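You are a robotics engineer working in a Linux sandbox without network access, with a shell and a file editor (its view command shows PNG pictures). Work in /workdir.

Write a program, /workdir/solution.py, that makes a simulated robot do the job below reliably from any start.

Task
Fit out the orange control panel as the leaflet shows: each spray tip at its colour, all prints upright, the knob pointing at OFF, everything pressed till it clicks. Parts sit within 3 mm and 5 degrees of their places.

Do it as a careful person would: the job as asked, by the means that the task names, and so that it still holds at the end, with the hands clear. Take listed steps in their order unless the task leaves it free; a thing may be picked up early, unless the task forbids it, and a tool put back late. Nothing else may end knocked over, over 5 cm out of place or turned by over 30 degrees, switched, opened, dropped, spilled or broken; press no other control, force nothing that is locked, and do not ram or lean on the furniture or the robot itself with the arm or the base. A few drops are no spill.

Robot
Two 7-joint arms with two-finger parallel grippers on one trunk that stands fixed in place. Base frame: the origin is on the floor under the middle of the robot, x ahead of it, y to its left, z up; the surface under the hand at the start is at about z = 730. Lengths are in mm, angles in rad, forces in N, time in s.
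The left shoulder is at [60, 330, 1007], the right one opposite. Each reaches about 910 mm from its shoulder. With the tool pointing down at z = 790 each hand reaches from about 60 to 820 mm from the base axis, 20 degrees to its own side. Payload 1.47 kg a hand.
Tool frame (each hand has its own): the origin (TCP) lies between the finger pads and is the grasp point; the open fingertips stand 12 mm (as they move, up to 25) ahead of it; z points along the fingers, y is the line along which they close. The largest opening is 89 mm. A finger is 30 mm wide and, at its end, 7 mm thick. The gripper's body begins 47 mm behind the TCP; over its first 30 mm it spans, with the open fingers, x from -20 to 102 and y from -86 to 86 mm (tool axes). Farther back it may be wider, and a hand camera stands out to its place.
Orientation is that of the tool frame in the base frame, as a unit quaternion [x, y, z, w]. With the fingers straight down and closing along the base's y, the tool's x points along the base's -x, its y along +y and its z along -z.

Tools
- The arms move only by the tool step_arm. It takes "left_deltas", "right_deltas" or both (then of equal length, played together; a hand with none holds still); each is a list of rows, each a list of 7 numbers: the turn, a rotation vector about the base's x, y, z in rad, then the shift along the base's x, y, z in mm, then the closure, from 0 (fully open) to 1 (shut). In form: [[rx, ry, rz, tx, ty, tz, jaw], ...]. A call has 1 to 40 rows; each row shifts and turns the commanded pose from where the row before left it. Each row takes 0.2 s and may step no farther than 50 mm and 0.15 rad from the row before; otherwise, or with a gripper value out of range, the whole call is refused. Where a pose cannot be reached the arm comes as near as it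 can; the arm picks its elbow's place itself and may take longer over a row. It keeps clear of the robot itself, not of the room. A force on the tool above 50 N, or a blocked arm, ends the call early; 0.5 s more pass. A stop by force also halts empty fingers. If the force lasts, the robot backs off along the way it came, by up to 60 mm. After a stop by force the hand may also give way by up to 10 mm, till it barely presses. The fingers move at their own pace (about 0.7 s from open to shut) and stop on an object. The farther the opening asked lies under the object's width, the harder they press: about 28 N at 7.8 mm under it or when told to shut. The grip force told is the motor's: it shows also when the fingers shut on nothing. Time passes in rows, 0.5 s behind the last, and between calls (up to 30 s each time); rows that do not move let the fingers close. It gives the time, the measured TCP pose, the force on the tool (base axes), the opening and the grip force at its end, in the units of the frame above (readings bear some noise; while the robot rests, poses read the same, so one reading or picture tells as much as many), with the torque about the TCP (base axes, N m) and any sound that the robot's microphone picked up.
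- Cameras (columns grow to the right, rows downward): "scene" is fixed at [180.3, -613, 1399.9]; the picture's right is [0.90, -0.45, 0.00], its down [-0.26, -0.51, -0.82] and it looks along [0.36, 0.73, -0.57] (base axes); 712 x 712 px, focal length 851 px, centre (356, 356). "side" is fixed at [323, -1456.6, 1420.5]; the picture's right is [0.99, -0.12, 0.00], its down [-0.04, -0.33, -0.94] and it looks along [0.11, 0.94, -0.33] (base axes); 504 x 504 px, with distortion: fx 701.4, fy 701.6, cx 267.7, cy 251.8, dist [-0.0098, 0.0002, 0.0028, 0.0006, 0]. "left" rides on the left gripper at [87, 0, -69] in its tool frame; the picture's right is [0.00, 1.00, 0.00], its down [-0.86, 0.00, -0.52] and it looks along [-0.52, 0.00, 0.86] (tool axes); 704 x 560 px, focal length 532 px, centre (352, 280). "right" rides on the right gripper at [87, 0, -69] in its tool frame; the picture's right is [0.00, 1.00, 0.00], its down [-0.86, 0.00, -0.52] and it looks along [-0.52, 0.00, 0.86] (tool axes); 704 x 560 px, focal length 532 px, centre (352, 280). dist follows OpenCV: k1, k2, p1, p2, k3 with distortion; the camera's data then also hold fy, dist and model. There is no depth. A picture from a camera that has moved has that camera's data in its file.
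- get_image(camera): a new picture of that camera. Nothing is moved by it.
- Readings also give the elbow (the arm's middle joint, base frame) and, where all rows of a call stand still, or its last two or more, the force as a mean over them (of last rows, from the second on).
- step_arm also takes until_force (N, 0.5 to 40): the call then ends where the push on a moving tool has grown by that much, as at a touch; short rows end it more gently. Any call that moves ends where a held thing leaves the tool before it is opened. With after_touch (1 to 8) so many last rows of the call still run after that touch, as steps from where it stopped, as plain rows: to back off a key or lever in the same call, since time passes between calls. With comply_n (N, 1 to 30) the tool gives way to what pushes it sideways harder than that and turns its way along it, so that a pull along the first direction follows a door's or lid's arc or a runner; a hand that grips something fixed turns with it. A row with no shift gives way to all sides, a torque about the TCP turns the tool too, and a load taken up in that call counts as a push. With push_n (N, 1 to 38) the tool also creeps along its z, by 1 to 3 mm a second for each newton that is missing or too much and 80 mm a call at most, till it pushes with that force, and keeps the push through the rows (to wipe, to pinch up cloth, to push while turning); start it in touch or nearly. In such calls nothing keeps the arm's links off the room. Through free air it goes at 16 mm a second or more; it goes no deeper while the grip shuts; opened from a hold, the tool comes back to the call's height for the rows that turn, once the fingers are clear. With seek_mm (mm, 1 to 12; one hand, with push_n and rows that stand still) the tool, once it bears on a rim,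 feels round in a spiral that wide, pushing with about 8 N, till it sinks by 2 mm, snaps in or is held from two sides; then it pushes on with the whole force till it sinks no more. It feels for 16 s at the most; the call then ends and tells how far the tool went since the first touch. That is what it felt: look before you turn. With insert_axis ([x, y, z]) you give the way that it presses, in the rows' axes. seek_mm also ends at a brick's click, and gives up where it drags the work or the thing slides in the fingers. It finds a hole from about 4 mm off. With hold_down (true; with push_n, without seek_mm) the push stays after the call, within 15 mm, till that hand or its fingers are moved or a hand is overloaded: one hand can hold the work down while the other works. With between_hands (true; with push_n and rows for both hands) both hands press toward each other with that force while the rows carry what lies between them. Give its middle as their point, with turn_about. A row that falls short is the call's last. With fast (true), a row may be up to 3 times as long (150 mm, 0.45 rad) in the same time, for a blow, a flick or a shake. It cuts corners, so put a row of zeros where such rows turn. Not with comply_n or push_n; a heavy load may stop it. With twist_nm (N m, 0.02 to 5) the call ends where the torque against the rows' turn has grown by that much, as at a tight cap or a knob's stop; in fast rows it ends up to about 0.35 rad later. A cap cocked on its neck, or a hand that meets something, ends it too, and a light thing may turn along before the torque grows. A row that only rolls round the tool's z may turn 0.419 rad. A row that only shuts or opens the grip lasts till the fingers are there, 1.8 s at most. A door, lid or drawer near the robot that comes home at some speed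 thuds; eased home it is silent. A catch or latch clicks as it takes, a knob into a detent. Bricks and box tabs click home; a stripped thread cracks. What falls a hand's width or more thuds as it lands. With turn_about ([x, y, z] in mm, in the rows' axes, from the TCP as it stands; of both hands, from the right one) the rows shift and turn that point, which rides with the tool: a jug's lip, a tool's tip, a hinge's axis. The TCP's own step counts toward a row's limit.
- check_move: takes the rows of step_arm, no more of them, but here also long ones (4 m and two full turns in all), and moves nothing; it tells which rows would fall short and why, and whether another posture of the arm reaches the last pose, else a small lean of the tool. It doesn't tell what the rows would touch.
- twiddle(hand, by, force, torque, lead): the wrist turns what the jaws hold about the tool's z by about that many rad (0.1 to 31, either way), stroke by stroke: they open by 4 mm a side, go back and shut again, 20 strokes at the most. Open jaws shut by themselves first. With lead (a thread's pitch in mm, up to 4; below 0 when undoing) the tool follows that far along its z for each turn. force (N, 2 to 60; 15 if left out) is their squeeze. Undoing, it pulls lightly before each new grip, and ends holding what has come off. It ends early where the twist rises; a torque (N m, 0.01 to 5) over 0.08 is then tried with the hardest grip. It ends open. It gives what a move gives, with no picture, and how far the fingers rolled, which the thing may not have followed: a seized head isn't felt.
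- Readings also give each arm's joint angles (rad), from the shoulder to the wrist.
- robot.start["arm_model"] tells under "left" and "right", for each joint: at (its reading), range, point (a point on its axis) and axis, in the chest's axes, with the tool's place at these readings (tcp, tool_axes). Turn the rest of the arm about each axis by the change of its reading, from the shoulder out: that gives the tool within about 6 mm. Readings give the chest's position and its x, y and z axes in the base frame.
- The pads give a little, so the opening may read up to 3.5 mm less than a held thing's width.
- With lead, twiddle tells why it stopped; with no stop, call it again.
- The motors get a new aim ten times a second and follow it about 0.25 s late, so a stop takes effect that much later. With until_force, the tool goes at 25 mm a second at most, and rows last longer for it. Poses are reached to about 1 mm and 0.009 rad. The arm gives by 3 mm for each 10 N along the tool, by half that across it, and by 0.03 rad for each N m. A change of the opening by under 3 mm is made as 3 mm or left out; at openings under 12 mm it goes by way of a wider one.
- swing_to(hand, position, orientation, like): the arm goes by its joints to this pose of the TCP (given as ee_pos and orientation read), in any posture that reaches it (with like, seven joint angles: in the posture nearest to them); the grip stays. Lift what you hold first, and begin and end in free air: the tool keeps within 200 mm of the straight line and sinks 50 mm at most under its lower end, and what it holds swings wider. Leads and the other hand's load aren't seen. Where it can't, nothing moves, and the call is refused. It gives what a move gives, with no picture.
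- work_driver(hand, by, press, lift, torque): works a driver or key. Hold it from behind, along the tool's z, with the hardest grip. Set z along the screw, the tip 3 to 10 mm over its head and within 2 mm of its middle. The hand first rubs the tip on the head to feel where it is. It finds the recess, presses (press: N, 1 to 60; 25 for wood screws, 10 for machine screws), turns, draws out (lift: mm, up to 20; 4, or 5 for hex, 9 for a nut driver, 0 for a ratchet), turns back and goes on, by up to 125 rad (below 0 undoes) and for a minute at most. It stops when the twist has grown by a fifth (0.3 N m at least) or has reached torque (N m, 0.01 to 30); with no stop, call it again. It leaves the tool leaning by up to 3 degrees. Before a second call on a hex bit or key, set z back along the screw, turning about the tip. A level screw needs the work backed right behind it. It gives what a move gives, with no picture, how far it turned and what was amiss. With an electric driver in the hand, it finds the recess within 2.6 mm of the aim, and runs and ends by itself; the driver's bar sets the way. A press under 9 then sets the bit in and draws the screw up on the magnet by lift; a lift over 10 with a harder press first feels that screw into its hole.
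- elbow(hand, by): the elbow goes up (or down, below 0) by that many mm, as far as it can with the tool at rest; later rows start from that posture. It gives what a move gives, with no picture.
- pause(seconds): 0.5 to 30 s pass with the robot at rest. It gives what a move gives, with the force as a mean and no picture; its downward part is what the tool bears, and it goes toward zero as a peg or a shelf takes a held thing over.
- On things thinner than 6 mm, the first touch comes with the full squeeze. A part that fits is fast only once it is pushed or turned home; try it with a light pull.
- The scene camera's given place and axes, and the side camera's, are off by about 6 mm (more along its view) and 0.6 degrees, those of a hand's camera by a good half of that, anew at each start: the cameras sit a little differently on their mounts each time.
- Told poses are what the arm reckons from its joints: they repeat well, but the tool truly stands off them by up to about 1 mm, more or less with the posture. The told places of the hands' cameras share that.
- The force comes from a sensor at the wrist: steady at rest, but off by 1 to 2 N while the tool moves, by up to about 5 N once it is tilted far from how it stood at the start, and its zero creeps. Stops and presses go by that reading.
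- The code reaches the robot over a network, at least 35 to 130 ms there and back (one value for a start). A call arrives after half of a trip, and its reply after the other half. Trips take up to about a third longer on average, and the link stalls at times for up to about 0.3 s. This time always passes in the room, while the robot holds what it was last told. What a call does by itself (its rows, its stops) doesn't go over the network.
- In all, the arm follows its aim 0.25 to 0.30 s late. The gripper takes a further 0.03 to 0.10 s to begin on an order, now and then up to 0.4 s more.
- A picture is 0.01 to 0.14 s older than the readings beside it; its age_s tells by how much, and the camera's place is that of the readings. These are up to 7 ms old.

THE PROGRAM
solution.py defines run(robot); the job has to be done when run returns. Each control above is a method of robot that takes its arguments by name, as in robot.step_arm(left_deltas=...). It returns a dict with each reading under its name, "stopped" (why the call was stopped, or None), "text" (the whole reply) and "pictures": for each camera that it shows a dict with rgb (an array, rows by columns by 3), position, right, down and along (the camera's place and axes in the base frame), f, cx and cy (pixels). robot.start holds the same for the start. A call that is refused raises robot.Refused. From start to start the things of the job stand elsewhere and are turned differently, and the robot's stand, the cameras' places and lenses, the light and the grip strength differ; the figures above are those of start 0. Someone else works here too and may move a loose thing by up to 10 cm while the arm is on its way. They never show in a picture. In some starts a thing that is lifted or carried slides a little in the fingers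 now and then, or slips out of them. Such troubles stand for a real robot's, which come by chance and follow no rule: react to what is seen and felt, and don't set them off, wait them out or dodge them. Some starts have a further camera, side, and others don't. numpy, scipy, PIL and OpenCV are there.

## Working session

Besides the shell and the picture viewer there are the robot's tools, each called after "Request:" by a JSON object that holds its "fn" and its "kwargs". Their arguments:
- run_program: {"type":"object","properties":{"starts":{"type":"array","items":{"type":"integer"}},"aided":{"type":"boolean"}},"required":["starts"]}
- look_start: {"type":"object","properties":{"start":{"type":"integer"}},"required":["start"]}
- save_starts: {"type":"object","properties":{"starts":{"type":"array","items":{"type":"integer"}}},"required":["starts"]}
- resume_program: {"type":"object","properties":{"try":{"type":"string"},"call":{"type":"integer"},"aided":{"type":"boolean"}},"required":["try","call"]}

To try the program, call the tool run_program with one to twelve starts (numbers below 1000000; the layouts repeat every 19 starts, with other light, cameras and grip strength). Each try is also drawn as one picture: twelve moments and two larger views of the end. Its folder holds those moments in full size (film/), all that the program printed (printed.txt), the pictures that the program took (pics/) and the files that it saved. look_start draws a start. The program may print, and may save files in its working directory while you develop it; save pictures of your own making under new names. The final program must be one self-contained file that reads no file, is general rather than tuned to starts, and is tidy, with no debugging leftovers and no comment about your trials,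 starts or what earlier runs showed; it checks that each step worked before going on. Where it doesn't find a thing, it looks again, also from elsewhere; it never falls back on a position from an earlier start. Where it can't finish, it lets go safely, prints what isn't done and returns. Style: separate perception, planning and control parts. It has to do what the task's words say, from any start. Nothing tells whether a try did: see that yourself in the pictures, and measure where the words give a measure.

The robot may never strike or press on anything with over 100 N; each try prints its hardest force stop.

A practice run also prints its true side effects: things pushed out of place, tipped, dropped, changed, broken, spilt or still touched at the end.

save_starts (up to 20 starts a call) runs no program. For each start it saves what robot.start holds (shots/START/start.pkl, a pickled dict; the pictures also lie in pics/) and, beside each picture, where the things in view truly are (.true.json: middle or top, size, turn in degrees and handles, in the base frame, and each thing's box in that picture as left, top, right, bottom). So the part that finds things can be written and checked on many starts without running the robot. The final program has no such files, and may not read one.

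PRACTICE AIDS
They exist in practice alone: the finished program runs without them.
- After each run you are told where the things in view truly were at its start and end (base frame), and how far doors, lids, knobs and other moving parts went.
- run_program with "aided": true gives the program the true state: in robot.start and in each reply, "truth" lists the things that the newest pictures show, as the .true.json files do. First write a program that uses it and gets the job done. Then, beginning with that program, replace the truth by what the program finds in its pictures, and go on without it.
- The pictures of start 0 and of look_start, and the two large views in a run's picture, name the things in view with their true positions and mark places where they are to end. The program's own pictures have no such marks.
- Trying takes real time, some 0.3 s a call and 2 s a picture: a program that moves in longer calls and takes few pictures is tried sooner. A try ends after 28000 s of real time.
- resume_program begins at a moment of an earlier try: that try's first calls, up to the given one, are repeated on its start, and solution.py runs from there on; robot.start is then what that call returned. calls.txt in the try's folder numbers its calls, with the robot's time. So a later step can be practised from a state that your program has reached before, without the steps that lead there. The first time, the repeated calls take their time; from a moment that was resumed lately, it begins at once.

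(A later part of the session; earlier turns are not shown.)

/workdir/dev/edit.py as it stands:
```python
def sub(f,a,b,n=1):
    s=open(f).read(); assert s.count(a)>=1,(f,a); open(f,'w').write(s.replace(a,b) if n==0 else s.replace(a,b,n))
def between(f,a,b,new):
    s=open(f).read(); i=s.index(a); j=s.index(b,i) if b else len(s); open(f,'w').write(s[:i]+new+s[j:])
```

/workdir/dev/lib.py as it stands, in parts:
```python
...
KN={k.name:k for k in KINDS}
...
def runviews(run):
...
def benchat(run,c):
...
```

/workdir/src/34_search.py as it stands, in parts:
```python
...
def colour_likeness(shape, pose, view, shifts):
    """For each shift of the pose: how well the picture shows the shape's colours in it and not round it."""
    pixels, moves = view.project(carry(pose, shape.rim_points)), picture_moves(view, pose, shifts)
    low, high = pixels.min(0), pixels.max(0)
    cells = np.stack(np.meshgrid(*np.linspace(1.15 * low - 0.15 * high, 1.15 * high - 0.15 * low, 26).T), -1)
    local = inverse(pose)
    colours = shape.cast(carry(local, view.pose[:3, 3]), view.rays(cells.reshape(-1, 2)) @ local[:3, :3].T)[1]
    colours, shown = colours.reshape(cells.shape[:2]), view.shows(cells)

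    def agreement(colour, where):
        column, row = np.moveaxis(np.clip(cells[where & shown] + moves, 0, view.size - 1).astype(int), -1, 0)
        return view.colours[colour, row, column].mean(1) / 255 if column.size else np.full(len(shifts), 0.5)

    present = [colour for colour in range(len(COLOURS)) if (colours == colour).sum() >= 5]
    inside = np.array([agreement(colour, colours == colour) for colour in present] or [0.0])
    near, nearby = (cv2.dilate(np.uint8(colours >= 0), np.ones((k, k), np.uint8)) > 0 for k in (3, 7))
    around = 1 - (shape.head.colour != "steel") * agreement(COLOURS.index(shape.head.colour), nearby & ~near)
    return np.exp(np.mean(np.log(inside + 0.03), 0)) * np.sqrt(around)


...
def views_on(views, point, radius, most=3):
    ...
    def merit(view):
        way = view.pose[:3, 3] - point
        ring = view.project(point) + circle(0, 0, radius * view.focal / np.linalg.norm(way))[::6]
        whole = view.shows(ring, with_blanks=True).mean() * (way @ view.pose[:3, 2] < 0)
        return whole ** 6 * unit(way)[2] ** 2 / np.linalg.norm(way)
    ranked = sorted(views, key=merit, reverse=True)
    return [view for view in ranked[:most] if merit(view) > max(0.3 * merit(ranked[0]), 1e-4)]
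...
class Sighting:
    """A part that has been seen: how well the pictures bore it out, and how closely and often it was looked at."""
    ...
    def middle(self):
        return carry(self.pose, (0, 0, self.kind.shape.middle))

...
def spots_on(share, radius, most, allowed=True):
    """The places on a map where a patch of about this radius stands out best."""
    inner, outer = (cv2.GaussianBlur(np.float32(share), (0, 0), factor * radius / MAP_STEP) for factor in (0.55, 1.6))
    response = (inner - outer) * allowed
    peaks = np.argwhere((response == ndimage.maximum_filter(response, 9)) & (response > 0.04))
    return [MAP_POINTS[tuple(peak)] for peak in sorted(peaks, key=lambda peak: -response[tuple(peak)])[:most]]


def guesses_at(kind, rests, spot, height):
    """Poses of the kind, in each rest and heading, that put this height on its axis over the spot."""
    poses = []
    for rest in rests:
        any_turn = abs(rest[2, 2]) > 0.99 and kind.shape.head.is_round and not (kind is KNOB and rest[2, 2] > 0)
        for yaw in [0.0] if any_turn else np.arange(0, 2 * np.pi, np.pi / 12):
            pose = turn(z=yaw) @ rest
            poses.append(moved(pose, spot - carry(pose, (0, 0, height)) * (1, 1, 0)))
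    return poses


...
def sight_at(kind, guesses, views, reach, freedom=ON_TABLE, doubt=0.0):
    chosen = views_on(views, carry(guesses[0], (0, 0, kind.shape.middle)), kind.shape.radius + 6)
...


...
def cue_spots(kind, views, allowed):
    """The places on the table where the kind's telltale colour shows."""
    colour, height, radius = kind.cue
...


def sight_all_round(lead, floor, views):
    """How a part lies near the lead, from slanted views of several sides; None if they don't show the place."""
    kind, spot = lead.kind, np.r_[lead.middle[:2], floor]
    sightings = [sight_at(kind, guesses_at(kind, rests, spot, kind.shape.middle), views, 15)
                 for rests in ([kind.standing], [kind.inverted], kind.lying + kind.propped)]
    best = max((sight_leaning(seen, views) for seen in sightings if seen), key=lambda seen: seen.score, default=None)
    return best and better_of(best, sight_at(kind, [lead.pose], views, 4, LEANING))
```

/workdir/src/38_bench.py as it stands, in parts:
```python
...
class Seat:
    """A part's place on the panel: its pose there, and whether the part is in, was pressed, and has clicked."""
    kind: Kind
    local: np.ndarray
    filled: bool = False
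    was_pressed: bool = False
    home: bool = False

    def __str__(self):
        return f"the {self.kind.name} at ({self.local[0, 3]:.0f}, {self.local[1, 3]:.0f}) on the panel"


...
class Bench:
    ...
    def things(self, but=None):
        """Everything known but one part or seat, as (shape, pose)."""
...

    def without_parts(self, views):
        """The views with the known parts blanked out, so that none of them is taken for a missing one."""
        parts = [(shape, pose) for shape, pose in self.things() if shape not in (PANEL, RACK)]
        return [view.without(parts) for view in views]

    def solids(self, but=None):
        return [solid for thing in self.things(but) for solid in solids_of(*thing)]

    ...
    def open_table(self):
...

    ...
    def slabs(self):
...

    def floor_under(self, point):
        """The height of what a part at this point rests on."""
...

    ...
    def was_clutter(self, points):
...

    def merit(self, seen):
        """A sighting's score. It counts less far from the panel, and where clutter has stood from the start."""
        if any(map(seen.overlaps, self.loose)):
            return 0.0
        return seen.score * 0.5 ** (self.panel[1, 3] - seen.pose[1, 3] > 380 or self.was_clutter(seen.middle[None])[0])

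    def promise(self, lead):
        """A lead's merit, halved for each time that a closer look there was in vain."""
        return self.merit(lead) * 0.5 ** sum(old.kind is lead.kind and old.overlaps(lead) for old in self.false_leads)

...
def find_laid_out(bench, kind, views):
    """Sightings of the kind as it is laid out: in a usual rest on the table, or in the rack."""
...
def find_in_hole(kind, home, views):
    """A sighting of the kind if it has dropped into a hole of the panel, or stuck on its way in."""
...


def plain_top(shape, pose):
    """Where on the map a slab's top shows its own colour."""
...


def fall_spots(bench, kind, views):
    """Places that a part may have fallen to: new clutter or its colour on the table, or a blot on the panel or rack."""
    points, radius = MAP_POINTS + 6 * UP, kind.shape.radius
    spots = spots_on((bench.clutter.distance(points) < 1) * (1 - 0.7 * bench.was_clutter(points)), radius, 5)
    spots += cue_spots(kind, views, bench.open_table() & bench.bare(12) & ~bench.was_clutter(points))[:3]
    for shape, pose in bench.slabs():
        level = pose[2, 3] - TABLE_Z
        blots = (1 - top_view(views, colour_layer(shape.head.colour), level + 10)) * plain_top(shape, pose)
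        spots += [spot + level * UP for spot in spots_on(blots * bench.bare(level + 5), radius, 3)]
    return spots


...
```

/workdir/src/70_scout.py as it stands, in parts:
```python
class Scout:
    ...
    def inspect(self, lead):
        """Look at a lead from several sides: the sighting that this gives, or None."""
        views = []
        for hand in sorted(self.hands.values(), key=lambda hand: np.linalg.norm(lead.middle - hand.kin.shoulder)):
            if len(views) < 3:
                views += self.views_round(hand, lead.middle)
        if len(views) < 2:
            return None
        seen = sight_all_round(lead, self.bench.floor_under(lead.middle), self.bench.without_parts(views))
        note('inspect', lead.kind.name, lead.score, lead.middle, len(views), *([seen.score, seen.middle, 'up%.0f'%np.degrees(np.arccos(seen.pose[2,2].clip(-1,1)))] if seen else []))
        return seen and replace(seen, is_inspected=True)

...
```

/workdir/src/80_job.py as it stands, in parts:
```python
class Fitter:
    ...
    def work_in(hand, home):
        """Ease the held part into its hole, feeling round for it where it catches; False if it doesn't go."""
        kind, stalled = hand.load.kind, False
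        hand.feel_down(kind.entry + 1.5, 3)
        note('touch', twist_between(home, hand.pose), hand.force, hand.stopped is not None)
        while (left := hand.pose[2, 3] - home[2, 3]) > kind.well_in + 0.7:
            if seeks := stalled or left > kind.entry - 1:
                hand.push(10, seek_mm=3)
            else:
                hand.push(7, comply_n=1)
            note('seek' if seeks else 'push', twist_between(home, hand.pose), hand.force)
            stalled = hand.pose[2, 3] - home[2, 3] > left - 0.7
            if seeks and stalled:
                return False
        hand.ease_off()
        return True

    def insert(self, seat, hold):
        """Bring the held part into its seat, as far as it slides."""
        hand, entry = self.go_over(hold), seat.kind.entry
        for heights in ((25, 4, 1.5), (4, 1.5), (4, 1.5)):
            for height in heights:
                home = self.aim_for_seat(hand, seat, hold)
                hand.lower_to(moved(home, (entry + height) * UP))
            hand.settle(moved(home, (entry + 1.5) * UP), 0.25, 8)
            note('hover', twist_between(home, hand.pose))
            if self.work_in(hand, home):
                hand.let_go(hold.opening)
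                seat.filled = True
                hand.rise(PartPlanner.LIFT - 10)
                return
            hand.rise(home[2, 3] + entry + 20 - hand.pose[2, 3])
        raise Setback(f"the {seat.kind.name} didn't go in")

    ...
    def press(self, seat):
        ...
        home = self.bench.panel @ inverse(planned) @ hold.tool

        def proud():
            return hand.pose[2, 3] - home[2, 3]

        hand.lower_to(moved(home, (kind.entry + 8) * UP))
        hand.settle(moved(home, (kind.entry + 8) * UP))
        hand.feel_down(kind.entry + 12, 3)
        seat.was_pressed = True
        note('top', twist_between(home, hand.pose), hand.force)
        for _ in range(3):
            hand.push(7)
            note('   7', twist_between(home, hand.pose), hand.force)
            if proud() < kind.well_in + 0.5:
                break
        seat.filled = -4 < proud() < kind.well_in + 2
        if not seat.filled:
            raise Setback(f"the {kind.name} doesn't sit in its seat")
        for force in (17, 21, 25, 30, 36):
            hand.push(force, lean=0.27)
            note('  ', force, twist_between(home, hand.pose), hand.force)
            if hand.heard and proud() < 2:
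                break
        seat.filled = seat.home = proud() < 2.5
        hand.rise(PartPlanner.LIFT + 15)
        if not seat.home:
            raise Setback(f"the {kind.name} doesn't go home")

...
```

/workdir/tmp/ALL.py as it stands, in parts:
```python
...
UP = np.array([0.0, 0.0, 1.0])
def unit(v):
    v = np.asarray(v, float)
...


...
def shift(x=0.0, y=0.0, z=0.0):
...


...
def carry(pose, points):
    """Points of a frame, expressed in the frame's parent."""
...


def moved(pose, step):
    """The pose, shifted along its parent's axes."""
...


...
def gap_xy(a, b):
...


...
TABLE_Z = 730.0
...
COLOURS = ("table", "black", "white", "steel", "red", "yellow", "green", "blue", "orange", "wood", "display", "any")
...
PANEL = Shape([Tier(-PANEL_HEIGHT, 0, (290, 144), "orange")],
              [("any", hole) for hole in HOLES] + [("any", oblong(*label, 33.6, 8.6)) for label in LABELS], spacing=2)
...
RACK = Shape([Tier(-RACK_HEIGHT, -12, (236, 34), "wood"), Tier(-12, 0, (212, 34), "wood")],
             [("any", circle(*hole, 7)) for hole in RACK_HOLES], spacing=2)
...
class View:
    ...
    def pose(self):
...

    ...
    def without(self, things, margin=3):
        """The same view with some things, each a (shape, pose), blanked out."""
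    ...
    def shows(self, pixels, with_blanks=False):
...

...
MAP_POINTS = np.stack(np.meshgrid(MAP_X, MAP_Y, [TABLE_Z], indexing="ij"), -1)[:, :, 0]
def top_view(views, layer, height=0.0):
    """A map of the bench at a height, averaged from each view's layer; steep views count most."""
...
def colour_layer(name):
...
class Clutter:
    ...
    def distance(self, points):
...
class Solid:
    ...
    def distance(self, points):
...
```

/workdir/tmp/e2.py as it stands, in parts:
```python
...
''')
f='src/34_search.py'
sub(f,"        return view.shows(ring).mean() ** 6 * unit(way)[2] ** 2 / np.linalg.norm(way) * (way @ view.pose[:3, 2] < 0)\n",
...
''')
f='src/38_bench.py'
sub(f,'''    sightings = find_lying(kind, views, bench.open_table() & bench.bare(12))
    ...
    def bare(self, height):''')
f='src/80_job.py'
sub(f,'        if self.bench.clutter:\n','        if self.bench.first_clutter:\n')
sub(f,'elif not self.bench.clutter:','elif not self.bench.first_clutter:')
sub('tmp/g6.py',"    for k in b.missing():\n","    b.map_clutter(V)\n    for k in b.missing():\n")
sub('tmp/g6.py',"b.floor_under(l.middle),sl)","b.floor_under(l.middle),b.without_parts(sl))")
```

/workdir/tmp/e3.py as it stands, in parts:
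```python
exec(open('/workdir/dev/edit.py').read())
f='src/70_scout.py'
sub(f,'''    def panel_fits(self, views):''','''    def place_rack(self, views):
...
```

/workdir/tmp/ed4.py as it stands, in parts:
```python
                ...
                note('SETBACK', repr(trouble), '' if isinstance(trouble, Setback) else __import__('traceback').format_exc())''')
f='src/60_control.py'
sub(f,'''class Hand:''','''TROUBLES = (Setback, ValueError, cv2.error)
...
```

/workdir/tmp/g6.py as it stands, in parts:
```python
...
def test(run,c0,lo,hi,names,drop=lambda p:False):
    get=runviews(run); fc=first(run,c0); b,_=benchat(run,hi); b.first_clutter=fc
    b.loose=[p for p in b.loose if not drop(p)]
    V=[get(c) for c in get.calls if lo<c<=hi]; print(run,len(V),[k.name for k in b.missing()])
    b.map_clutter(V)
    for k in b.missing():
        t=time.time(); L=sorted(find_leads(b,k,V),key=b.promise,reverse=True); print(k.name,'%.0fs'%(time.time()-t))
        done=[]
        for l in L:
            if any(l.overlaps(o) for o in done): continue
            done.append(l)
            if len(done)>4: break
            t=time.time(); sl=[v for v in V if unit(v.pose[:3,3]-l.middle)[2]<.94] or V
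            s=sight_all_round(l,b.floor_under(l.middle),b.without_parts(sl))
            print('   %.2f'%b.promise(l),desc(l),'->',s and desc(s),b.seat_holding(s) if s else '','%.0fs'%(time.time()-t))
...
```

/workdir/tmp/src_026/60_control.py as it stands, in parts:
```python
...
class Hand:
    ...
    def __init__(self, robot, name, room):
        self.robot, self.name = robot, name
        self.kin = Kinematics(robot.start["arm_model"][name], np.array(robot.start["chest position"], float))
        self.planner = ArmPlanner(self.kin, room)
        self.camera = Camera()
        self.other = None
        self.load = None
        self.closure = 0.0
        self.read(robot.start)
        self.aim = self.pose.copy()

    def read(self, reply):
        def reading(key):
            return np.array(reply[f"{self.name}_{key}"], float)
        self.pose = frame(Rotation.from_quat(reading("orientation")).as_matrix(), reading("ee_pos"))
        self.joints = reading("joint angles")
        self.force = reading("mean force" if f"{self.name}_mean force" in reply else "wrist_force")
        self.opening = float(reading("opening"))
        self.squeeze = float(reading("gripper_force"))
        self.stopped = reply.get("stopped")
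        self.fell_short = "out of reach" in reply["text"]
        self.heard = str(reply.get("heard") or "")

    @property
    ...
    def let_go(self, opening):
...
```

```bash
cd /workdir && cat > tmp/e4.py <<'E'
exec(open('/workdir/dev/edit.py').read())
f='src/34_search.py'
sub(f,'''    present = [colour for colour in range(len(COLOURS)) if (colours == colour).sum() >= 5]
''','''    present = [colour for colour in range(len(COLOURS))
               if (colours == colour).sum() >= 5 and shown[colours == colour].mean() > 0.4]
''')
sub(f,'''        whole = view.shows(ring, with_blanks=True).mean() * (way @ view.pose[:3, 2] < 0)
        return whole ** 6 * unit(way)[2] ** 2 / np.linalg.norm(way)
''','''        whole = view.shows(ring, with_blanks=True).mean() * (way @ view.pose[:3, 2] < 0)
        return whole ** 6 * (0.15 + view.shows(ring).mean()) * unit(way)[2] ** 2 / np.linalg.norm(way)
''')
f='src/38_bench.py'
between(f,'    def without_parts(self, views):','    def solids(','''    def without_known(self, views, floor):
        """The views with all that is known blanked out, but for what a missing part lies on at this height."""
        known = [(shape, pose) for shape, pose in self.things() if shape not in (PANEL, RACK) or pose[2, 3] != floor]
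        return [view.without(known) for view in views]

''')
between(f,'    def merit(self, seen):','    def promise(','''    def merit(self, seen):
        """A sighting's score. It counts less far from the panel, and where clutter has stood from the start."""
        if any(map(seen.overlaps, self.loose)):
            return 0.0
        far_off = self.panel[1, 3] - seen.pose[1, 3] > 380
        is_old = self.was_clutter(carry(seen.pose, seen.kind.shape.rim_points)).mean() > 0.5
        return seen.score * (0.5 if far_off or is_old else 1.0)

''')
between(f,'def fall_spots(',None,'''def spots_on_table(bench, kind, views):
    """Places on the table that a part may have fallen to: new clutter, or its telltale colour."""
    points = MAP_POINTS + 6 * UP
    old = bench.was_clutter(points)
    return (spots_on((bench.clutter.distance(points) < 1) * (1 - 0.7 * old), kind.shape.radius, 5)
            + cue_spots(kind, views, bench.open_table() & bench.bare(12) & ~old)[:3])


def spots_on_slab(bench, kind, views, shape, pose):
    """Places on the panel or the rack where something unknown hides its colour."""
    level = pose[2, 3] - TABLE_Z
    blots = (1 - top_view(views, colour_layer(shape.head.colour), level + 10)) * plain_top(shape, pose)
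    return spots_on(blots * bench.bare(level + 5), kind.shape.radius, 3)


def find_leads(bench, kind, views):
    """Rough sightings of the kind wherever it may have got to."""
    places = [(TABLE_Z, spots_on_table(bench, kind, views))]
    places += [(pose[2, 3], spots_on_slab(bench, kind, views, shape, pose)) for shape, pose in bench.slabs()]
    leads = find_laid_out(bench, kind, views)
    for floor, spots in places:
        bare = bench.without_known(views, floor)
        leads += [sight_at(kind, guesses_at(kind, kind.all_rests + kind.propped, (*spot[:2], floor)), bare, 12)
                  for spot in spots]
    step = next(step for step in bench.steps if any(seat.kind is kind for seat in step))
    bare = bench.without_known(views, bench.panel[2, 3])
    leads += [find_in_hole(kind, bench.panel @ seat.local, bare) for seat in step if not seat.filled]
    return list(filter(None, leads))


''')
f='src/34_search.py'
sub(f,'''def guesses_at(kind, rests, spot, height):
    """Poses of the kind, in each rest and heading, that put this height on its axis over the spot."""
    poses = []''','''def guesses_at(kind, rests, spot, height=None):
    """Poses of the kind, in each rest and heading, that put its middle or this height on its axis over the spot."""
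    poses, height = [], kind.shape.middle if height is None else height''')
sub(f,"guesses_at(kind, rests, spot, kind.shape.middle), views, 15)","guesses_at(kind, rests, spot), views, 15)")
f='src/70_scout.py'
sub(f,'''        seen = sight_all_round(lead, self.bench.floor_under(lead.middle), self.bench.without_parts(views))
''','''        floor = self.bench.floor_under(lead.middle)
        seen = sight_all_round(lead, floor, self.bench.without_known(views, floor))
''')
f='src/60_control.py'
sub(f,'''        self.closure = 0.0
''','''        self.closure = 0.0
        self.clicks = 0
''')
sub(f,'''        self.heard = str(reply.get("heard") or "")
''','''        self.clicks += any(sound in str(reply.get("heard")) for sound in ("snap", "click"))
''')
f='src/80_job.py'
sub(f,'''            if seeks and stalled:
                return False
''','''            if stalled and left < 0.6 * kind.entry:
                break
            if stalled and seeks:
                return False
''')
sub(f,'''            if self.work_in(hand, home):
                hand.let_go(hold.opening)
                seat.filled = True
''','''            clicks = hand.clicks
            if self.work_in(hand, home):
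                hand.let_go(hold.opening)
                seat.filled, seat.has_clicked = True, hand.clicks > clicks
''')
sub(f,'''        seat.was_pressed = True
''','''        seat.was_pressed, clicks = True, hand.clicks
''')
sub(f,'if hand.heard and proud() < 2:','if (seat.has_clicked or hand.clicks > clicks) and proud() < 2:')
f='src/38_bench.py'
sub(f,'''    """A part's place on the panel: its pose there, and whether the part is in, was pressed, and has clicked."""''','''    """A part's place on the panel, with its pose there and how far the work on it has come."""''')
sub(f,'''    was_pressed: bool = False
''','''    has_clicked: bool = False
    was_pressed: bool = False
''')
sub('tmp/g6.py',"b.without_parts(sl)","b.without_known(sl,b.floor_under(l.middle))")
E
python3 tmp/e4.py; grep -n "heard" src/*.py; cat runs/02*/notes.txt | grep HEARD | cut -d' ' -f2- | sort | uniq -c; cat > tmp/g11.py <<'E'
exec(open('/workdir/dev/lib.py').read())
import re
def desc(s): return '%.2f %s up%.0f'%(s.score,s.middle.round(),np.degrees(np.arccos(s.pose[2,2].clip(-1,1))))
for run in sys.argv[1:]:
    get=runviews(run); st=sorted(int(os.path.basename(f)[5:-4]) for f in glob.glob(get.dir+'/state*.pkl'))
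    for l in open(get.dir+'/notes.txt'):
        m=re.match(r'(\d+) inspect ([a-z ]+) ([\d.]+) \[(.*?)\] (\d+) ([\d.]+) \[(.*?)\] (\S+)',l)
        if not m: continue
        c=int(m[1]); k=KN[m[2]]; mid=np.array(m[4].split(),float); n=int(m[5]); nxt=[s for s in st if s>=c]
        b,_=benchat(run,nxt[0] if nxt else st[-1]); b.loose=[p for p in b.loose if not(p.kind is k and np.linalg.norm(p.middle-mid)<25)]
        for s in b.seats:
            if s.kind is k and gap_xy(b.panel@s.local,shift(*mid))<6 and mid[2]<772: s.filled=False
        V=[get(x) for x in [x for x in get.calls if x<=c][-n:]]
        lead=Sighting(k,moved(k.standing,mid-(0,0,k.shape.middle-k.shape.low)),0); fl=b.floor_under(mid)
        s=sight_all_round(lead,fl,b.without_known(V,fl))
        print(c,k.name,'was',m[6],m[7],m[8],'now',s and desc(s),s and 'merit %.2f'%b.merit(s),flush=True)
E
(python3 tmp/g11.py 027_start3 > tmp/o3.txt &  python3 tmp/g11.py 027_start5 > tmp/o5.txt; wait); cat tmp/o3.txt tmp/o5.txt
```

```text
src/60_control.py:38:        self.clicks += any(sound in str(reply.get("heard")) for sound in ("snap", "click"))
    175 HEARD snap
     29 HEARD thud
      1 HEARD thud, thud
174 grommet was 0.42 564.4 170.3 772.5 up0 now 0.42 [564. 170. 773.] up0 merit 0.42
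363 grommet was 0.55 703.6 205.2 738.0 up180 now 0.61 [704. 205. 738.] up180 merit 0.61
560 grommet was 0.69 722.3 116.7 738.0 up0 now 0.69 [722. 117. 738.] up0 merit 0.69
712 meter was 0.58 389.9 282.6 743.8 up180 now 0.58 [390. 283. 744.] up180 merit 0.58
723 indicator was 0.52 304.6 373.7 741.3 up75 now 0.52 [305. 374. 741.] up75 merit 0.52
831 gauge was 0.77 469.8 -1.7 744.4 up0 now 0.79 [470.  -2. 744.] up0 merit 0.79
1093 rocker was 0.36 587.4 44.2 762.9 up2 now 0.16 [579.  43. 778.] up1 merit 0.16
1110 rocker was 0.18 576.3 -340.7 746.6 up157 now 0.18 [ 576. -341.  746.] up157 merit 0.09
1326 knob was 0.56 510.1 -29.9 740.0 up0 now 0.56 [510. -30. 740.] up0 merit 0.56
1594 yellow tip was 0.53 435.5 185.8 746.3 up179 now 0.53 [435. 186. 746.] up179 merit 0.53
1832 yellow tip was 0.55 371.8 -14.7 747.0 up180 now 0.55 [372. -15. 747.] up180 merit 0.55
190 grommet was 0.35 765.3 269.6 743.2 up90 now 0.30 [765. 270. 743.] up90 merit 0.15
265 grommet was 0.35 765.4 269.4 743.1 up90 now 0.29 [765. 269. 743.] up90 merit 0.15
279 grommet was 0.13 680.1 -170.0 743.1 up90 now 0.13 [ 678. -163.  743.] up90 merit 0.13
295 grommet was 0.34 646.4 -431.5 742.3 up103 now 0.35 [ 646. -431.  742.] up103 merit 0.17
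437 grommet was 0.38 755.5 109.4 771.1 up0 now 0.38 [755. 109. 771.] up0 merit 0.38
520 grommet was 0.17 592.9 34.5 737.5 up0 now 0.01 [593.  37. 738.] up0 merit 0.00
754 grommet was 0.39 766.3 273.8 743.0 up90 now 0.33 [766. 274. 743.] up90 merit 0.33
1017 gauge was 0.83 622.9 202.1 743.1 up0 now 0.82 [623. 202. 743.] up1 merit 0.82
1033 knob was 0.59 550.9 211.8 739.0 up0 now 0.59 [551. 212. 739.] up0 merit 0.59
1227 indicator was 0.59 435.4 327.0 740.8 up75 now 0.59 [435. 327. 741.] up75 merit 0.59
1317 indicator was 0.57 435.2 326.6 740.7 up75 now 0.57 [435. 327. 741.] up75 merit 0.57
1646 white tip was 0.26 754.3 43.2 775.8 up90 now 0.28 [755.  43. 775.] up73 merit 0.28
1669 white tip was 0.34 596.1 -193.8 749.5 up157 now 0.34 [ 594. -195.  750.] up152 merit 0.17
1748 white tip was 0.23 754.5 43.2 776.0 up90 now 0.27 [757.  41. 775.] up74 merit 0.27
1761 white tip was 0.14 796.0 45.5 747.9 up25 now 0.03 [811.  25. 774.] up1 merit 0.03
1774 white tip was 0.14 687.0 -164.3 743.2 up65 now 0.13 [ 687. -164.  743.] up65 merit 0.13
1969 white tip was 0.55 427.6 56.4 746.2 up0 now 0.56 [428.  56. 746.] up0 merit 0.56
2127 yellow tip was 0.50 614.3 154.9 740.5 up90 now 0.51 [614. 155. 741.] up90 merit 0.51
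2305 green tip was 0.24 791.5 88.1 747.2 up41 now 0.18 [811.  98. 750.] up141 merit 0.18
2381 green tip was 0.13 782.5 92.3 782.5 up125 now 0.14 [782.  94. 783.] up125 merit 0.14
2511 green tip was 0.16 794.3 94.9 780.8 up116 now 0.15 [795. 103. 781.] up117 merit 0.15
2576 green tip was 0.12 780.1 85.3 782.2 up152 now 0.12 [780.  85. 784.] up154 merit 0.12
2710 green tip was 0.15 775.6 93.2 774.9 up73 now 0.18 [771.  95. 786.] up144 merit 0.18
```

```bash
cd /workdir && ls && wc -l src/*.py && cat build.sh && cat dev/notes.py && ls runs | tail -20
```

```text
__pycache__
build.sh
dev
pics
runs
shots
solution.py
src
start0
tmp
    98 src/10_geometry.py
   304 src/20_things.py
   197 src/30_views.py
    25 src/32_calib.py
    34 src/33_mosaic.py
   203 src/34_search.py
    83 src/35_prints.py
   108 src/36_close.py
   178 src/38_bench.py
   109 src/40_kinematics.py
   161 src/45_room.py
   339 src/47_grasps.py
   195 src/60_control.py
   143 src/70_scout.py
   352 src/80_job.py
  2529 total
cd /workdir; cat src/*.py dev/notes.py "$@" > solution.py; python3 -m py_compile solution.py

import pickle as _pk
def _fmt(x):
    if isinstance(x,np.ndarray):
        if x.shape==(6,): return '[%.1f %.1f %.1f|%.1f %.1f %.1f]'%(*x[:3],*np.degrees(x[3:]))
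        return '['+' '.join('%.1f'%v for v in x.ravel())+']'
    if isinstance(x,(float,np.floating)): return '%.2f'%x
    return str(x).replace('np.float64','')
_calls=[0]; _out=open('notes.txt','w')
def note(*a): _out.write('%d '%_calls[0]+' '.join(map(_fmt,a))+'\n'); _out.flush()
def pitch_of(g):
    if g.is_rough: return 'E%d_%d'%(round(np.degrees(np.arccos(abs(g.pose[2,1]).clip(0,1)))),g.width)
    return int(round(np.degrees(np.arctan2(g.pose[2,0],-g.pose[2,2]))))
class _Counting:
    def __init__(s,r): s._r=r
    def __getattr__(s,n):
        f=getattr(s._r,n)
        if n in('start','Refused'): return f
        def g(**k):
            _calls[0]+=1; r=f(**k)
            if r.get('heard'): note('HEARD',r['heard'])
            if r.get('stopped') and 'as was asked' not in r['stopped']: note('STOPPED',r['stopped'][:200])
            return r
        return g
_run=run
def run(robot):
    import traceback
    try: _run(_Counting(robot))
    except Exception: note(traceback.format_exc()[-900:]); print('CRASH')

import os as _os
_KN={k.name:k for k in KINDS}
def _save(job):
    b=job.bench
    if not hasattr(b.clutter,'_f'):
        b.clutter._f=_os.path.abspath('clutter%d.npz'%_calls[0]); np.savez_compressed(b.clutter._f,g=np.uint8(np.clip(4*(b.clutter.gaps+1),0,255)))
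    _pk.dump(dict(clutter=_os.path.basename(b.clutter._f),first=_os.path.basename(getattr(b.first_clutter,'_f','')),wall=b.room.wall_y,leaf=b.room.leaflets,panel=b.panel,rack=b.rack,loose=[(p.kind.name,p.pose,p.score) for p in b.loose],
      seats=[(s.kind.name,s.filled,s.home) for s in b.seats],cams={n:(h.camera.mount,h.camera.tint,h.closure) for n,h in job.hands.items()}),open('state%d.pkl'%_calls[0],'wb'))
_nm=Job.next_move
def _next(self,*a): _save(self); return _nm(self,*a)
Job.next_move=_next
def _resume(d,c,state=None,patch=None):
    work=Job.work
    def do(job):
        S=_pk.load(open(f'/workdir/runs/{d}/state{state or c}.pkl','rb')); b=job.bench; _calls[0]=c
        b.room.wall_y,b.room.leaflets,b.panel,b.rack=S['wall'],S['leaf'],S['panel'],S['rack']
        b.loose=[Sighting(_KN[n],p,s) for n,p,s in S['loose']]
        b.steps=leaflet_steps([n.split()[0] for n,_,_ in S['seats'][-5:]])
        for s,(n,f,h) in zip(b.seats,S['seats']): s.filled,s.home=f,h
        for n,h in job.hands.items(): h.camera.mount,h.camera.tint,h.closure=S['cams'][n]
        def cl(f):
            x=Clutter.__new__(Clutter); g=np.load(f'/workdir/runs/{d}/{f}')['g']; x.gaps=np.float32(g)/4-1 if g.dtype==np.uint8 else np.float32(g); x.gaps[x.gaps>62]=101; return x
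        b.clutter=cl(S.get('clutter','clutter.npz')); b.first_clutter=cl(S.get('first') or S.get('clutter','clutter.npz'))
        if patch: patch(job)
        work(job)
    Job.work=do
_look=Hand.look
def _look2(self):
    v=_look(self); open('views.pkl','ab').write(_pk.dumps((_calls[0],self.name,v.tool,v.opening,self.camera.mount.copy(),self.camera.tint.copy(),self.load and (self.load.kind.name,self.load.pose,self.load.up)))); return v
Hand.look=_look2
020_start1
020_start2
020_start3
020_start4
021_start1
022_start1
023_start1
024_start24
024_start25
024_start26
024_start27
024_start28
024_start29
025_start28
026_start0
026_start3
026_start5
026_start9
027_start3
027_start5
```

```bash
cd /workdir && cat src/38_bench.py
```

```text
@dataclass(eq=False)
class Seat:
    """A part's place on the panel, with its pose there and how far the work on it has come."""
    kind: Kind
    local: np.ndarray
    filled: bool = False
    has_clicked: bool = False
    was_pressed: bool = False
    home: bool = False

    def __str__(self):
        return f"the {self.kind.name} at ({self.local[0, 3]:.0f}, {self.local[1, 3]:.0f}) on the panel"


def leaflet_steps(label_colours):
    """The seats, in the leaflet's steps."""
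    def seats(*kinds):
        return [Seat(kind, shift(*SEATS[kind.name])) for kind in kinds]
    return [[Seat(GROMMET, shift(*hole)) for hole in TIP_HOLES], seats(METER, GAUGE), seats(ROCKER, INDICATOR), seats(KNOB),
            [Seat(TIPS[colour], shift(*hole, GROMMET.shape.high)) for colour, hole in zip(label_colours, TIP_HOLES)]]


@dataclass
class Bench:
    """What is known of the bench, with the sightings and the tool's poses that have led to setbacks."""
    room: object
    panel: np.ndarray = None
    rack: np.ndarray = None
    clutter: Clutter = None
    first_clutter: Clutter = None
    loose: list = field(default_factory=list)
    steps: list = field(default_factory=list)
    false_leads: list = field(default_factory=list)
    bad_holds: list = field(default_factory=list)

    @property
    def seats(self):
        return [seat for step in self.steps for seat in step]

    def fitted_panel(self, but=None):
        """The panel with what is on it, as (shape, pose in its frame)."""
        pieces = [(seat.kind.shape, seat.local) for seat in self.seats if seat.filled and seat is not but]
        bare_shaft = not any(shape is KNOB.shape for shape, _ in pieces)
        return [(PANEL, np.eye(4)), *pieces] + [(SHAFT, shift(*SEATS["knob"]))] * bare_shaft

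    def things(self, but=None):
        """Everything known but one part or seat, as (shape, pose)."""
        things = [(shape, self.panel @ local) for shape, local in self.fitted_panel(but)]
        things += [(RACK, self.rack)] * (self.rack is not None)
        return things + [(part.kind.shape, part.pose) for part in self.loose if part is not but]

    def without_known(self, views, floor):
        """The views with all that is known blanked out, but for what a missing part lies on at this height."""
        known = [(shape, pose) for shape, pose in self.things() if shape not in (PANEL, RACK) or pose[2, 3] != floor]
        return [view.without(known) for view in views]

    def solids(self, but=None):
        return [solid for thing in self.things(but) for solid in solids_of(*thing)]

    def missing(self):
        """The kinds of which fewer lie about than seats are empty."""
        return [kind for kind in KINDS if sum(part.kind is kind for part in self.loose)
                < sum(seat.kind is kind and not seat.filled for seat in self.seats)]

    def open_table(self):
        return (self.room.distance(MAP_POINTS) > 8) & (MAP_POINTS[..., 0] > 255)

    def map_clutter(self, views):
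        self.clutter = Clutter(views, self.things(), self.open_table())

    def bare(self, height):
        """Where on the map nothing known stands at this height over the table."""
        return np.min([solid.distance(MAP_POINTS + height * UP) for solid in self.solids()], 0) > 3

    def slabs(self):
        return [(PANEL, self.panel)] + [(RACK, self.rack)] * (self.rack is not None)

    def floor_under(self, point):
        """The height of what a part at this point rests on."""
        return next((pose[2, 3] for shape, pose in self.slabs()
                     if (np.abs(carry(inverse(pose), point)[:2]) < np.divide(shape.head.width, 2)).all()), TABLE_Z)

    def is_on_panel(self, part):
        return self.floor_under(part.middle) == self.panel[2, 3]

    def was_clutter(self, points):
        return self.first_clutter.distance(points) < 2 if self.first_clutter else np.zeros(points.shape[:-1], bool)

    def merit(self, seen):
        """A sighting's score. It counts less far from the panel, and where clutter has stood from the start."""
        if any(map(seen.overlaps, self.loose)):
            return 0.0
        far_off = self.panel[1, 3] - seen.pose[1, 3] > 380
        is_old = self.was_clutter(carry(seen.pose, seen.kind.shape.rim_points)).mean() > 0.5
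        return seen.score * (0.5 if far_off or is_old else 1.0)

    def promise(self, lead):
        """A lead's merit, halved for each time that a closer look there was in vain."""
        return self.merit(lead) * 0.5 ** sum(old.kind is lead.kind and old.overlaps(lead) for old in self.false_leads)

    def seat_holding(self, part):
        """The empty seat that the part has dropped into, so that it only needs pressing; None if there is none."""
        for seat in self.seats:
            if seat.kind is part.kind and not seat.filled and not seat.was_pressed:
                local = inverse(self.panel @ seat.local) @ part.pose
                if np.hypot(*local[:2, 3]) < 3 and local[2, 3] < part.kind.well_in + 1.5 and local[2, 2] > 0.99:
                    return seat
        return None

    def adopt(self, sightings, least):
        """Take the best sightings for the missing parts."""
        for seen in sorted(filter(None, sightings), key=self.merit, reverse=True):
            if self.merit(seen) > least and seen.kind in self.missing():
                if seat := self.seat_holding(seen):
                    seat.filled = True
                else:
                    self.loose.append(seen)


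def is_borne_out(part, views):
    seen = sight_at(part.kind, [part.pose], views, 4)
    return seen is None or seen.score > 0.2


def find_laid_out(bench, kind, views):
    """Sightings of the kind as it is laid out: in a usual rest on the table, or in the rack."""
    sightings = [sight_at(kind, guesses_at(kind, kind.usual_rests, spot, kind.cue[1]), views, 6)
                 for spot in cue_spots(kind, views, bench.open_table() & bench.bare(12))]
    if bench.rack is not None and kind in TIPS.values():
        sightings += [sight_at(kind, [bench.rack @ shift(*hole, -RACK_DEPTH) @ kind.standing], views, 3)
                      for hole in RACK_HOLES]
    return list(filter(None, sightings))


def find_in_hole(kind, home, views):
    """A sighting of the kind if it has dropped into a hole of the panel, or stuck on its way in."""
    leans = [(0, 0), *circle(0, 0, 0.15)[::12], *circle(0, 0, 0.33)[::8]]
    guesses = [home @ shift(z=height) @ turn(*lean) for height in np.arange(1, kind.entry + 2, 2) for lean in leans]
    return sight_at(kind, guesses, views, 6, LEANING)


def plain_top(shape, pose):
    """Where on the map a slab's top shows its own colour."""
    eye, points = 1e5 * UP, carry(inverse(pose), MAP_POINTS).reshape(-1, 3)
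    plain = shape.cast(eye, unit(points - eye))[1] == COLOURS.index(shape.head.colour)
    return ndimage.binary_erosion(plain.reshape(MAP_POINTS.shape[:2]), iterations=2)


def spots_on_table(bench, kind, views):
    """Places on the table that a part may have fallen to: new clutter, or its telltale colour."""
    points = MAP_POINTS + 6 * UP
    old = bench.was_clutter(points)
    return (spots_on((bench.clutter.distance(points) < 1) * (1 - 0.7 * old), kind.shape.radius, 5)
            + cue_spots(kind, views, bench.open_table() & bench.bare(12) & ~old)[:3])


def spots_on_slab(bench, kind, views, shape, pose):
    """Places on the panel or the rack where something unknown hides its colour."""
    level = pose[2, 3] - TABLE_Z
    blots = (1 - top_view(views, colour_layer(shape.head.colour), level + 10)) * plain_top(shape, pose)
    return spots_on(blots * bench.bare(level + 5), kind.shape.radius, 3)


def find_leads(bench, kind, views):
    """Rough sightings of the kind wherever it may have got to."""
    places = [(TABLE_Z, spots_on_table(bench, kind, views))]
    places += [(pose[2, 3], spots_on_slab(bench, kind, views, shape, pose)) for shape, pose in bench.slabs()]
    leads = find_laid_out(bench, kind, views)
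    for floor, spots in places:
        bare = bench.without_known(views, floor)
        leads += [sight_at(kind, guesses_at(kind, kind.all_rests + kind.propped, (*spot[:2], floor)), bare, 12)
                  for spot in spots]
    step = next(step for step in bench.steps if any(seat.kind is kind for seat in step))
    bare = bench.without_known(views, bench.panel[2, 3])
    leads += [find_in_hole(kind, bench.panel @ seat.local, bare) for seat in step if not seat.filled]
    return list(filter(None, leads))
```

```bash
cd /workdir && cat src/70_scout.py
```

```text
class Scout:
    """Takes the hand cameras round the bench and keeps what is known of it up to date."""

    YAWS = {"right": (0, 0.4, 0.8, 1.2), "left": (0, 0.9, -0.9, 1.3, -1.3)}
    FIRST_SWEEP = (370, 550, 730), {"right": (-170, 30), "left": (230, 400)}
    OTHER_SWEEP = (300, 460, 640, 800), {"right": (-310, -90), "left": (120, 310, 470)}
    SIDES = ((0, 0.45, 290), (1.57, 0.35, 290), (-1.57, 0.6, 290), (2.6, 0.5, 260), (-2.6, 0.75, 260))

    def __init__(self, hands, bench):
        self.hands, self.bench = hands, bench

    def view_of(self, hand, target, distance, slants, yaws):
        """A picture of the target from the first of the given directions that the hand can take, or None."""
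        poses = viewing_poses(target, distance, slants, yaws)
        postures, found = hand.planner.postures(poses)
        outline = spread(poses, hand.planner.HAND)
        found &= (self.bench.room.distance(outline).min(1) > 25) & (outline[..., 2].min(1) > TABLE_Z + 100)
        for k in np.flatnonzero(found):
            if hand.has_way_to(postures[k]):
                hand.swing(poses[k], postures[k])
                return hand.look()
        return None

    def views_round(self, hand, target, sides=SIDES):
        """Pictures of the target from several sides, each given as (yaw, slant, distance)."""
        hand.take_over()
        hand.set_opening(FULL_OPENING)
        views = [self.view_of(hand, target, distance, slant + 0.15 * np.arange(4), yaw + np.array([0, 0.4, -0.4]))
                 for yaw, slant, distance in sides]
        return list(filter(None, views))

    def sweep(self, xs, rows):
        """Pictures of the whole bench from above."""
        views = []
        for name, hand in sorted(self.hands.items(), key=lambda entry: (entry[1].is_parked, entry[0] == "left")):
            hand.take_over()
            hand.set_opening(FULL_OPENING)
            targets = [(x, y, TABLE_Z + 10) for k, y in enumerate(rows[name]) for x in xs[::(-1) ** k]]
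            own = [self.view_of(hand, target, 340, (0, 0.2, 0.4, 0.55, 0.7), self.YAWS[name]) for target in targets]
            own = list(filter(None, own))
            if own and not hand.camera.tint.any():
                learn_tint(hand.camera, own)
            views += own
        if not views:
            raise Setback("no hand can get a view of the bench")
        return views

    def place_panel(self, views):
        pose, score = find_slab(PANEL, views)
        note('slab', score, pose[:3, 3], np.degrees(heading(pose)))
        if score < 0.3:
            raise Setback("the panel wasn't found")
        self.bench.panel = pose

    def place_rack(self, views):
        pose, score = find_slab(RACK, views)
        note('rack', score, pose[:3, 3], np.degrees(heading(pose)))
        self.bench.rack = pose if score > 0.25 else self.bench.rack

    def panel_fits(self, views):
        """The views that show the panel well, each as (view, fit)."""
        shape, freedom = Assembly(self.bench.fitted_panel()), (5, 5, 5, 0.01, 0.01, 0.02)
        guesses = [self.bench.panel @ shift(z=height) for height in (-6, 0, 6)]
        fits = [fit_edges(shape, best_fit(PANEL, guesses, [view], 14, freedom)[0], [view], freedom, (7, 5, 3, 2, 1.5))
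                for view in views]
        note('fits', [(round(fit.support, 2), fit.count) for fit in fits])
        sightings = [(view, fit) for view, fit in zip(views, fits) if fit.support > 0.5 and fit.count > 300]
        if len(sightings) < 2:
            raise Setback("the panel isn't where it was")
        return sightings

    def calibrate(self, hand):
        """Learn where the hand's camera truly sits, by viewing the panel from several sides. Returns the views."""
        views = self.views_round(hand, self.bench.panel[:3, 3])
        for _ in range(2):
            hand.camera.mount, self.bench.panel = calibrate_mount(self.panel_fits(views), self.bench.panel)
        return views

    def survey(self):
        """The first look at everything."""
        bench = self.bench
        views = self.sweep(*self.FIRST_SWEEP)
        bench.room.wall_y = find_wall(views) or np.inf
        bench.room.leaflets = find_leaflets(views) or bench.room.leaflets
        self.place_panel(views)
        close = [view for name in ("left", "right") for view in self.calibrate(self.hands[name])]
        self.place_rack(views)
        bench.steps = leaflet_steps(read_labels(bench.panel, close))
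        views, bench.loose = views + close, []
        bench.adopt([seen for kind in KINDS for seen in find_laid_out(bench, kind, views)], 0.42)
        self.take_stock(views)
        bench.first_clutter = bench.clutter

    def look_again(self, hand):
        """Look at the place under the hand, where something went wrong, and then at everything."""
        spot = np.r_[hand.pose[:2, 3], TABLE_Z + 10]
        views = self.views_round(hand, spot, self.SIDES[:3]) + self.sweep(*self.FIRST_SWEEP)
        self.place_panel(views)
        self.place_rack(views)
        views += self.views_round(self.hands["left"], self.bench.panel[:3, 3])
        self.bench.loose = [part for part in self.bench.loose if is_borne_out(part, views)]
        self.take_stock(views)

    def inspect(self, lead):
        """Look at a lead from several sides: the sighting that this gives, or None."""
        views = []
        for hand in sorted(self.hands.values(), key=lambda hand: np.linalg.norm(lead.middle - hand.kin.shoulder)):
            if len(views) < 3:
                views += self.views_round(hand, lead.middle)
        if len(views) < 2:
            return None
        floor = self.bench.floor_under(lead.middle)
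        seen = sight_all_round(lead, floor, self.bench.without_known(views, floor))
        note('inspect', lead.kind.name, lead.score, lead.middle, len(views), *([seen.score, seen.middle, 'up%.0f'%np.degrees(np.arccos(seen.pose[2,2].clip(-1,1)))] if seen else []))
        return seen and replace(seen, is_inspected=True)

    def search(self, kind, views, least):
        """Inspect the best leads on a missing kind, until one is surely it; else take the best that is good enough."""
        bench, leads, sightings = self.bench, find_leads(self.bench, kind, views), []
        while leads and len(sightings) < 3 and kind in bench.missing():
            lead = max(leads, key=bench.promise)
            if bench.merit(lead) < 0.1:
                break
            sightings.append(self.inspect(lead))
            bench.adopt(sightings, 0.42)
            bench.false_leads += [lead] * (kind in bench.missing())
            leads = [other for other in leads if not other.overlaps(lead)]
        bench.adopt(sightings, least)

    def take_stock(self, views):
        """Map the clutter and find the missing parts, if need be from elsewhere too."""
        bench = self.bench
        bench.map_clutter(views)
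        for least, more in ((0.33, False), (0.22, True)):
            if not bench.missing():
                break
            if more:
                views = views + self.sweep(*self.OTHER_SWEEP)
                bench.map_clutter(views)
            for kind in bench.missing():
                self.search(kind, views, least)
            bench.map_clutter(views)
        note('stock', [(p.kind.name, round(p.score, 2), p.middle.round().tolist()) for p in bench.loose], [k.name for k in bench.missing()])
```

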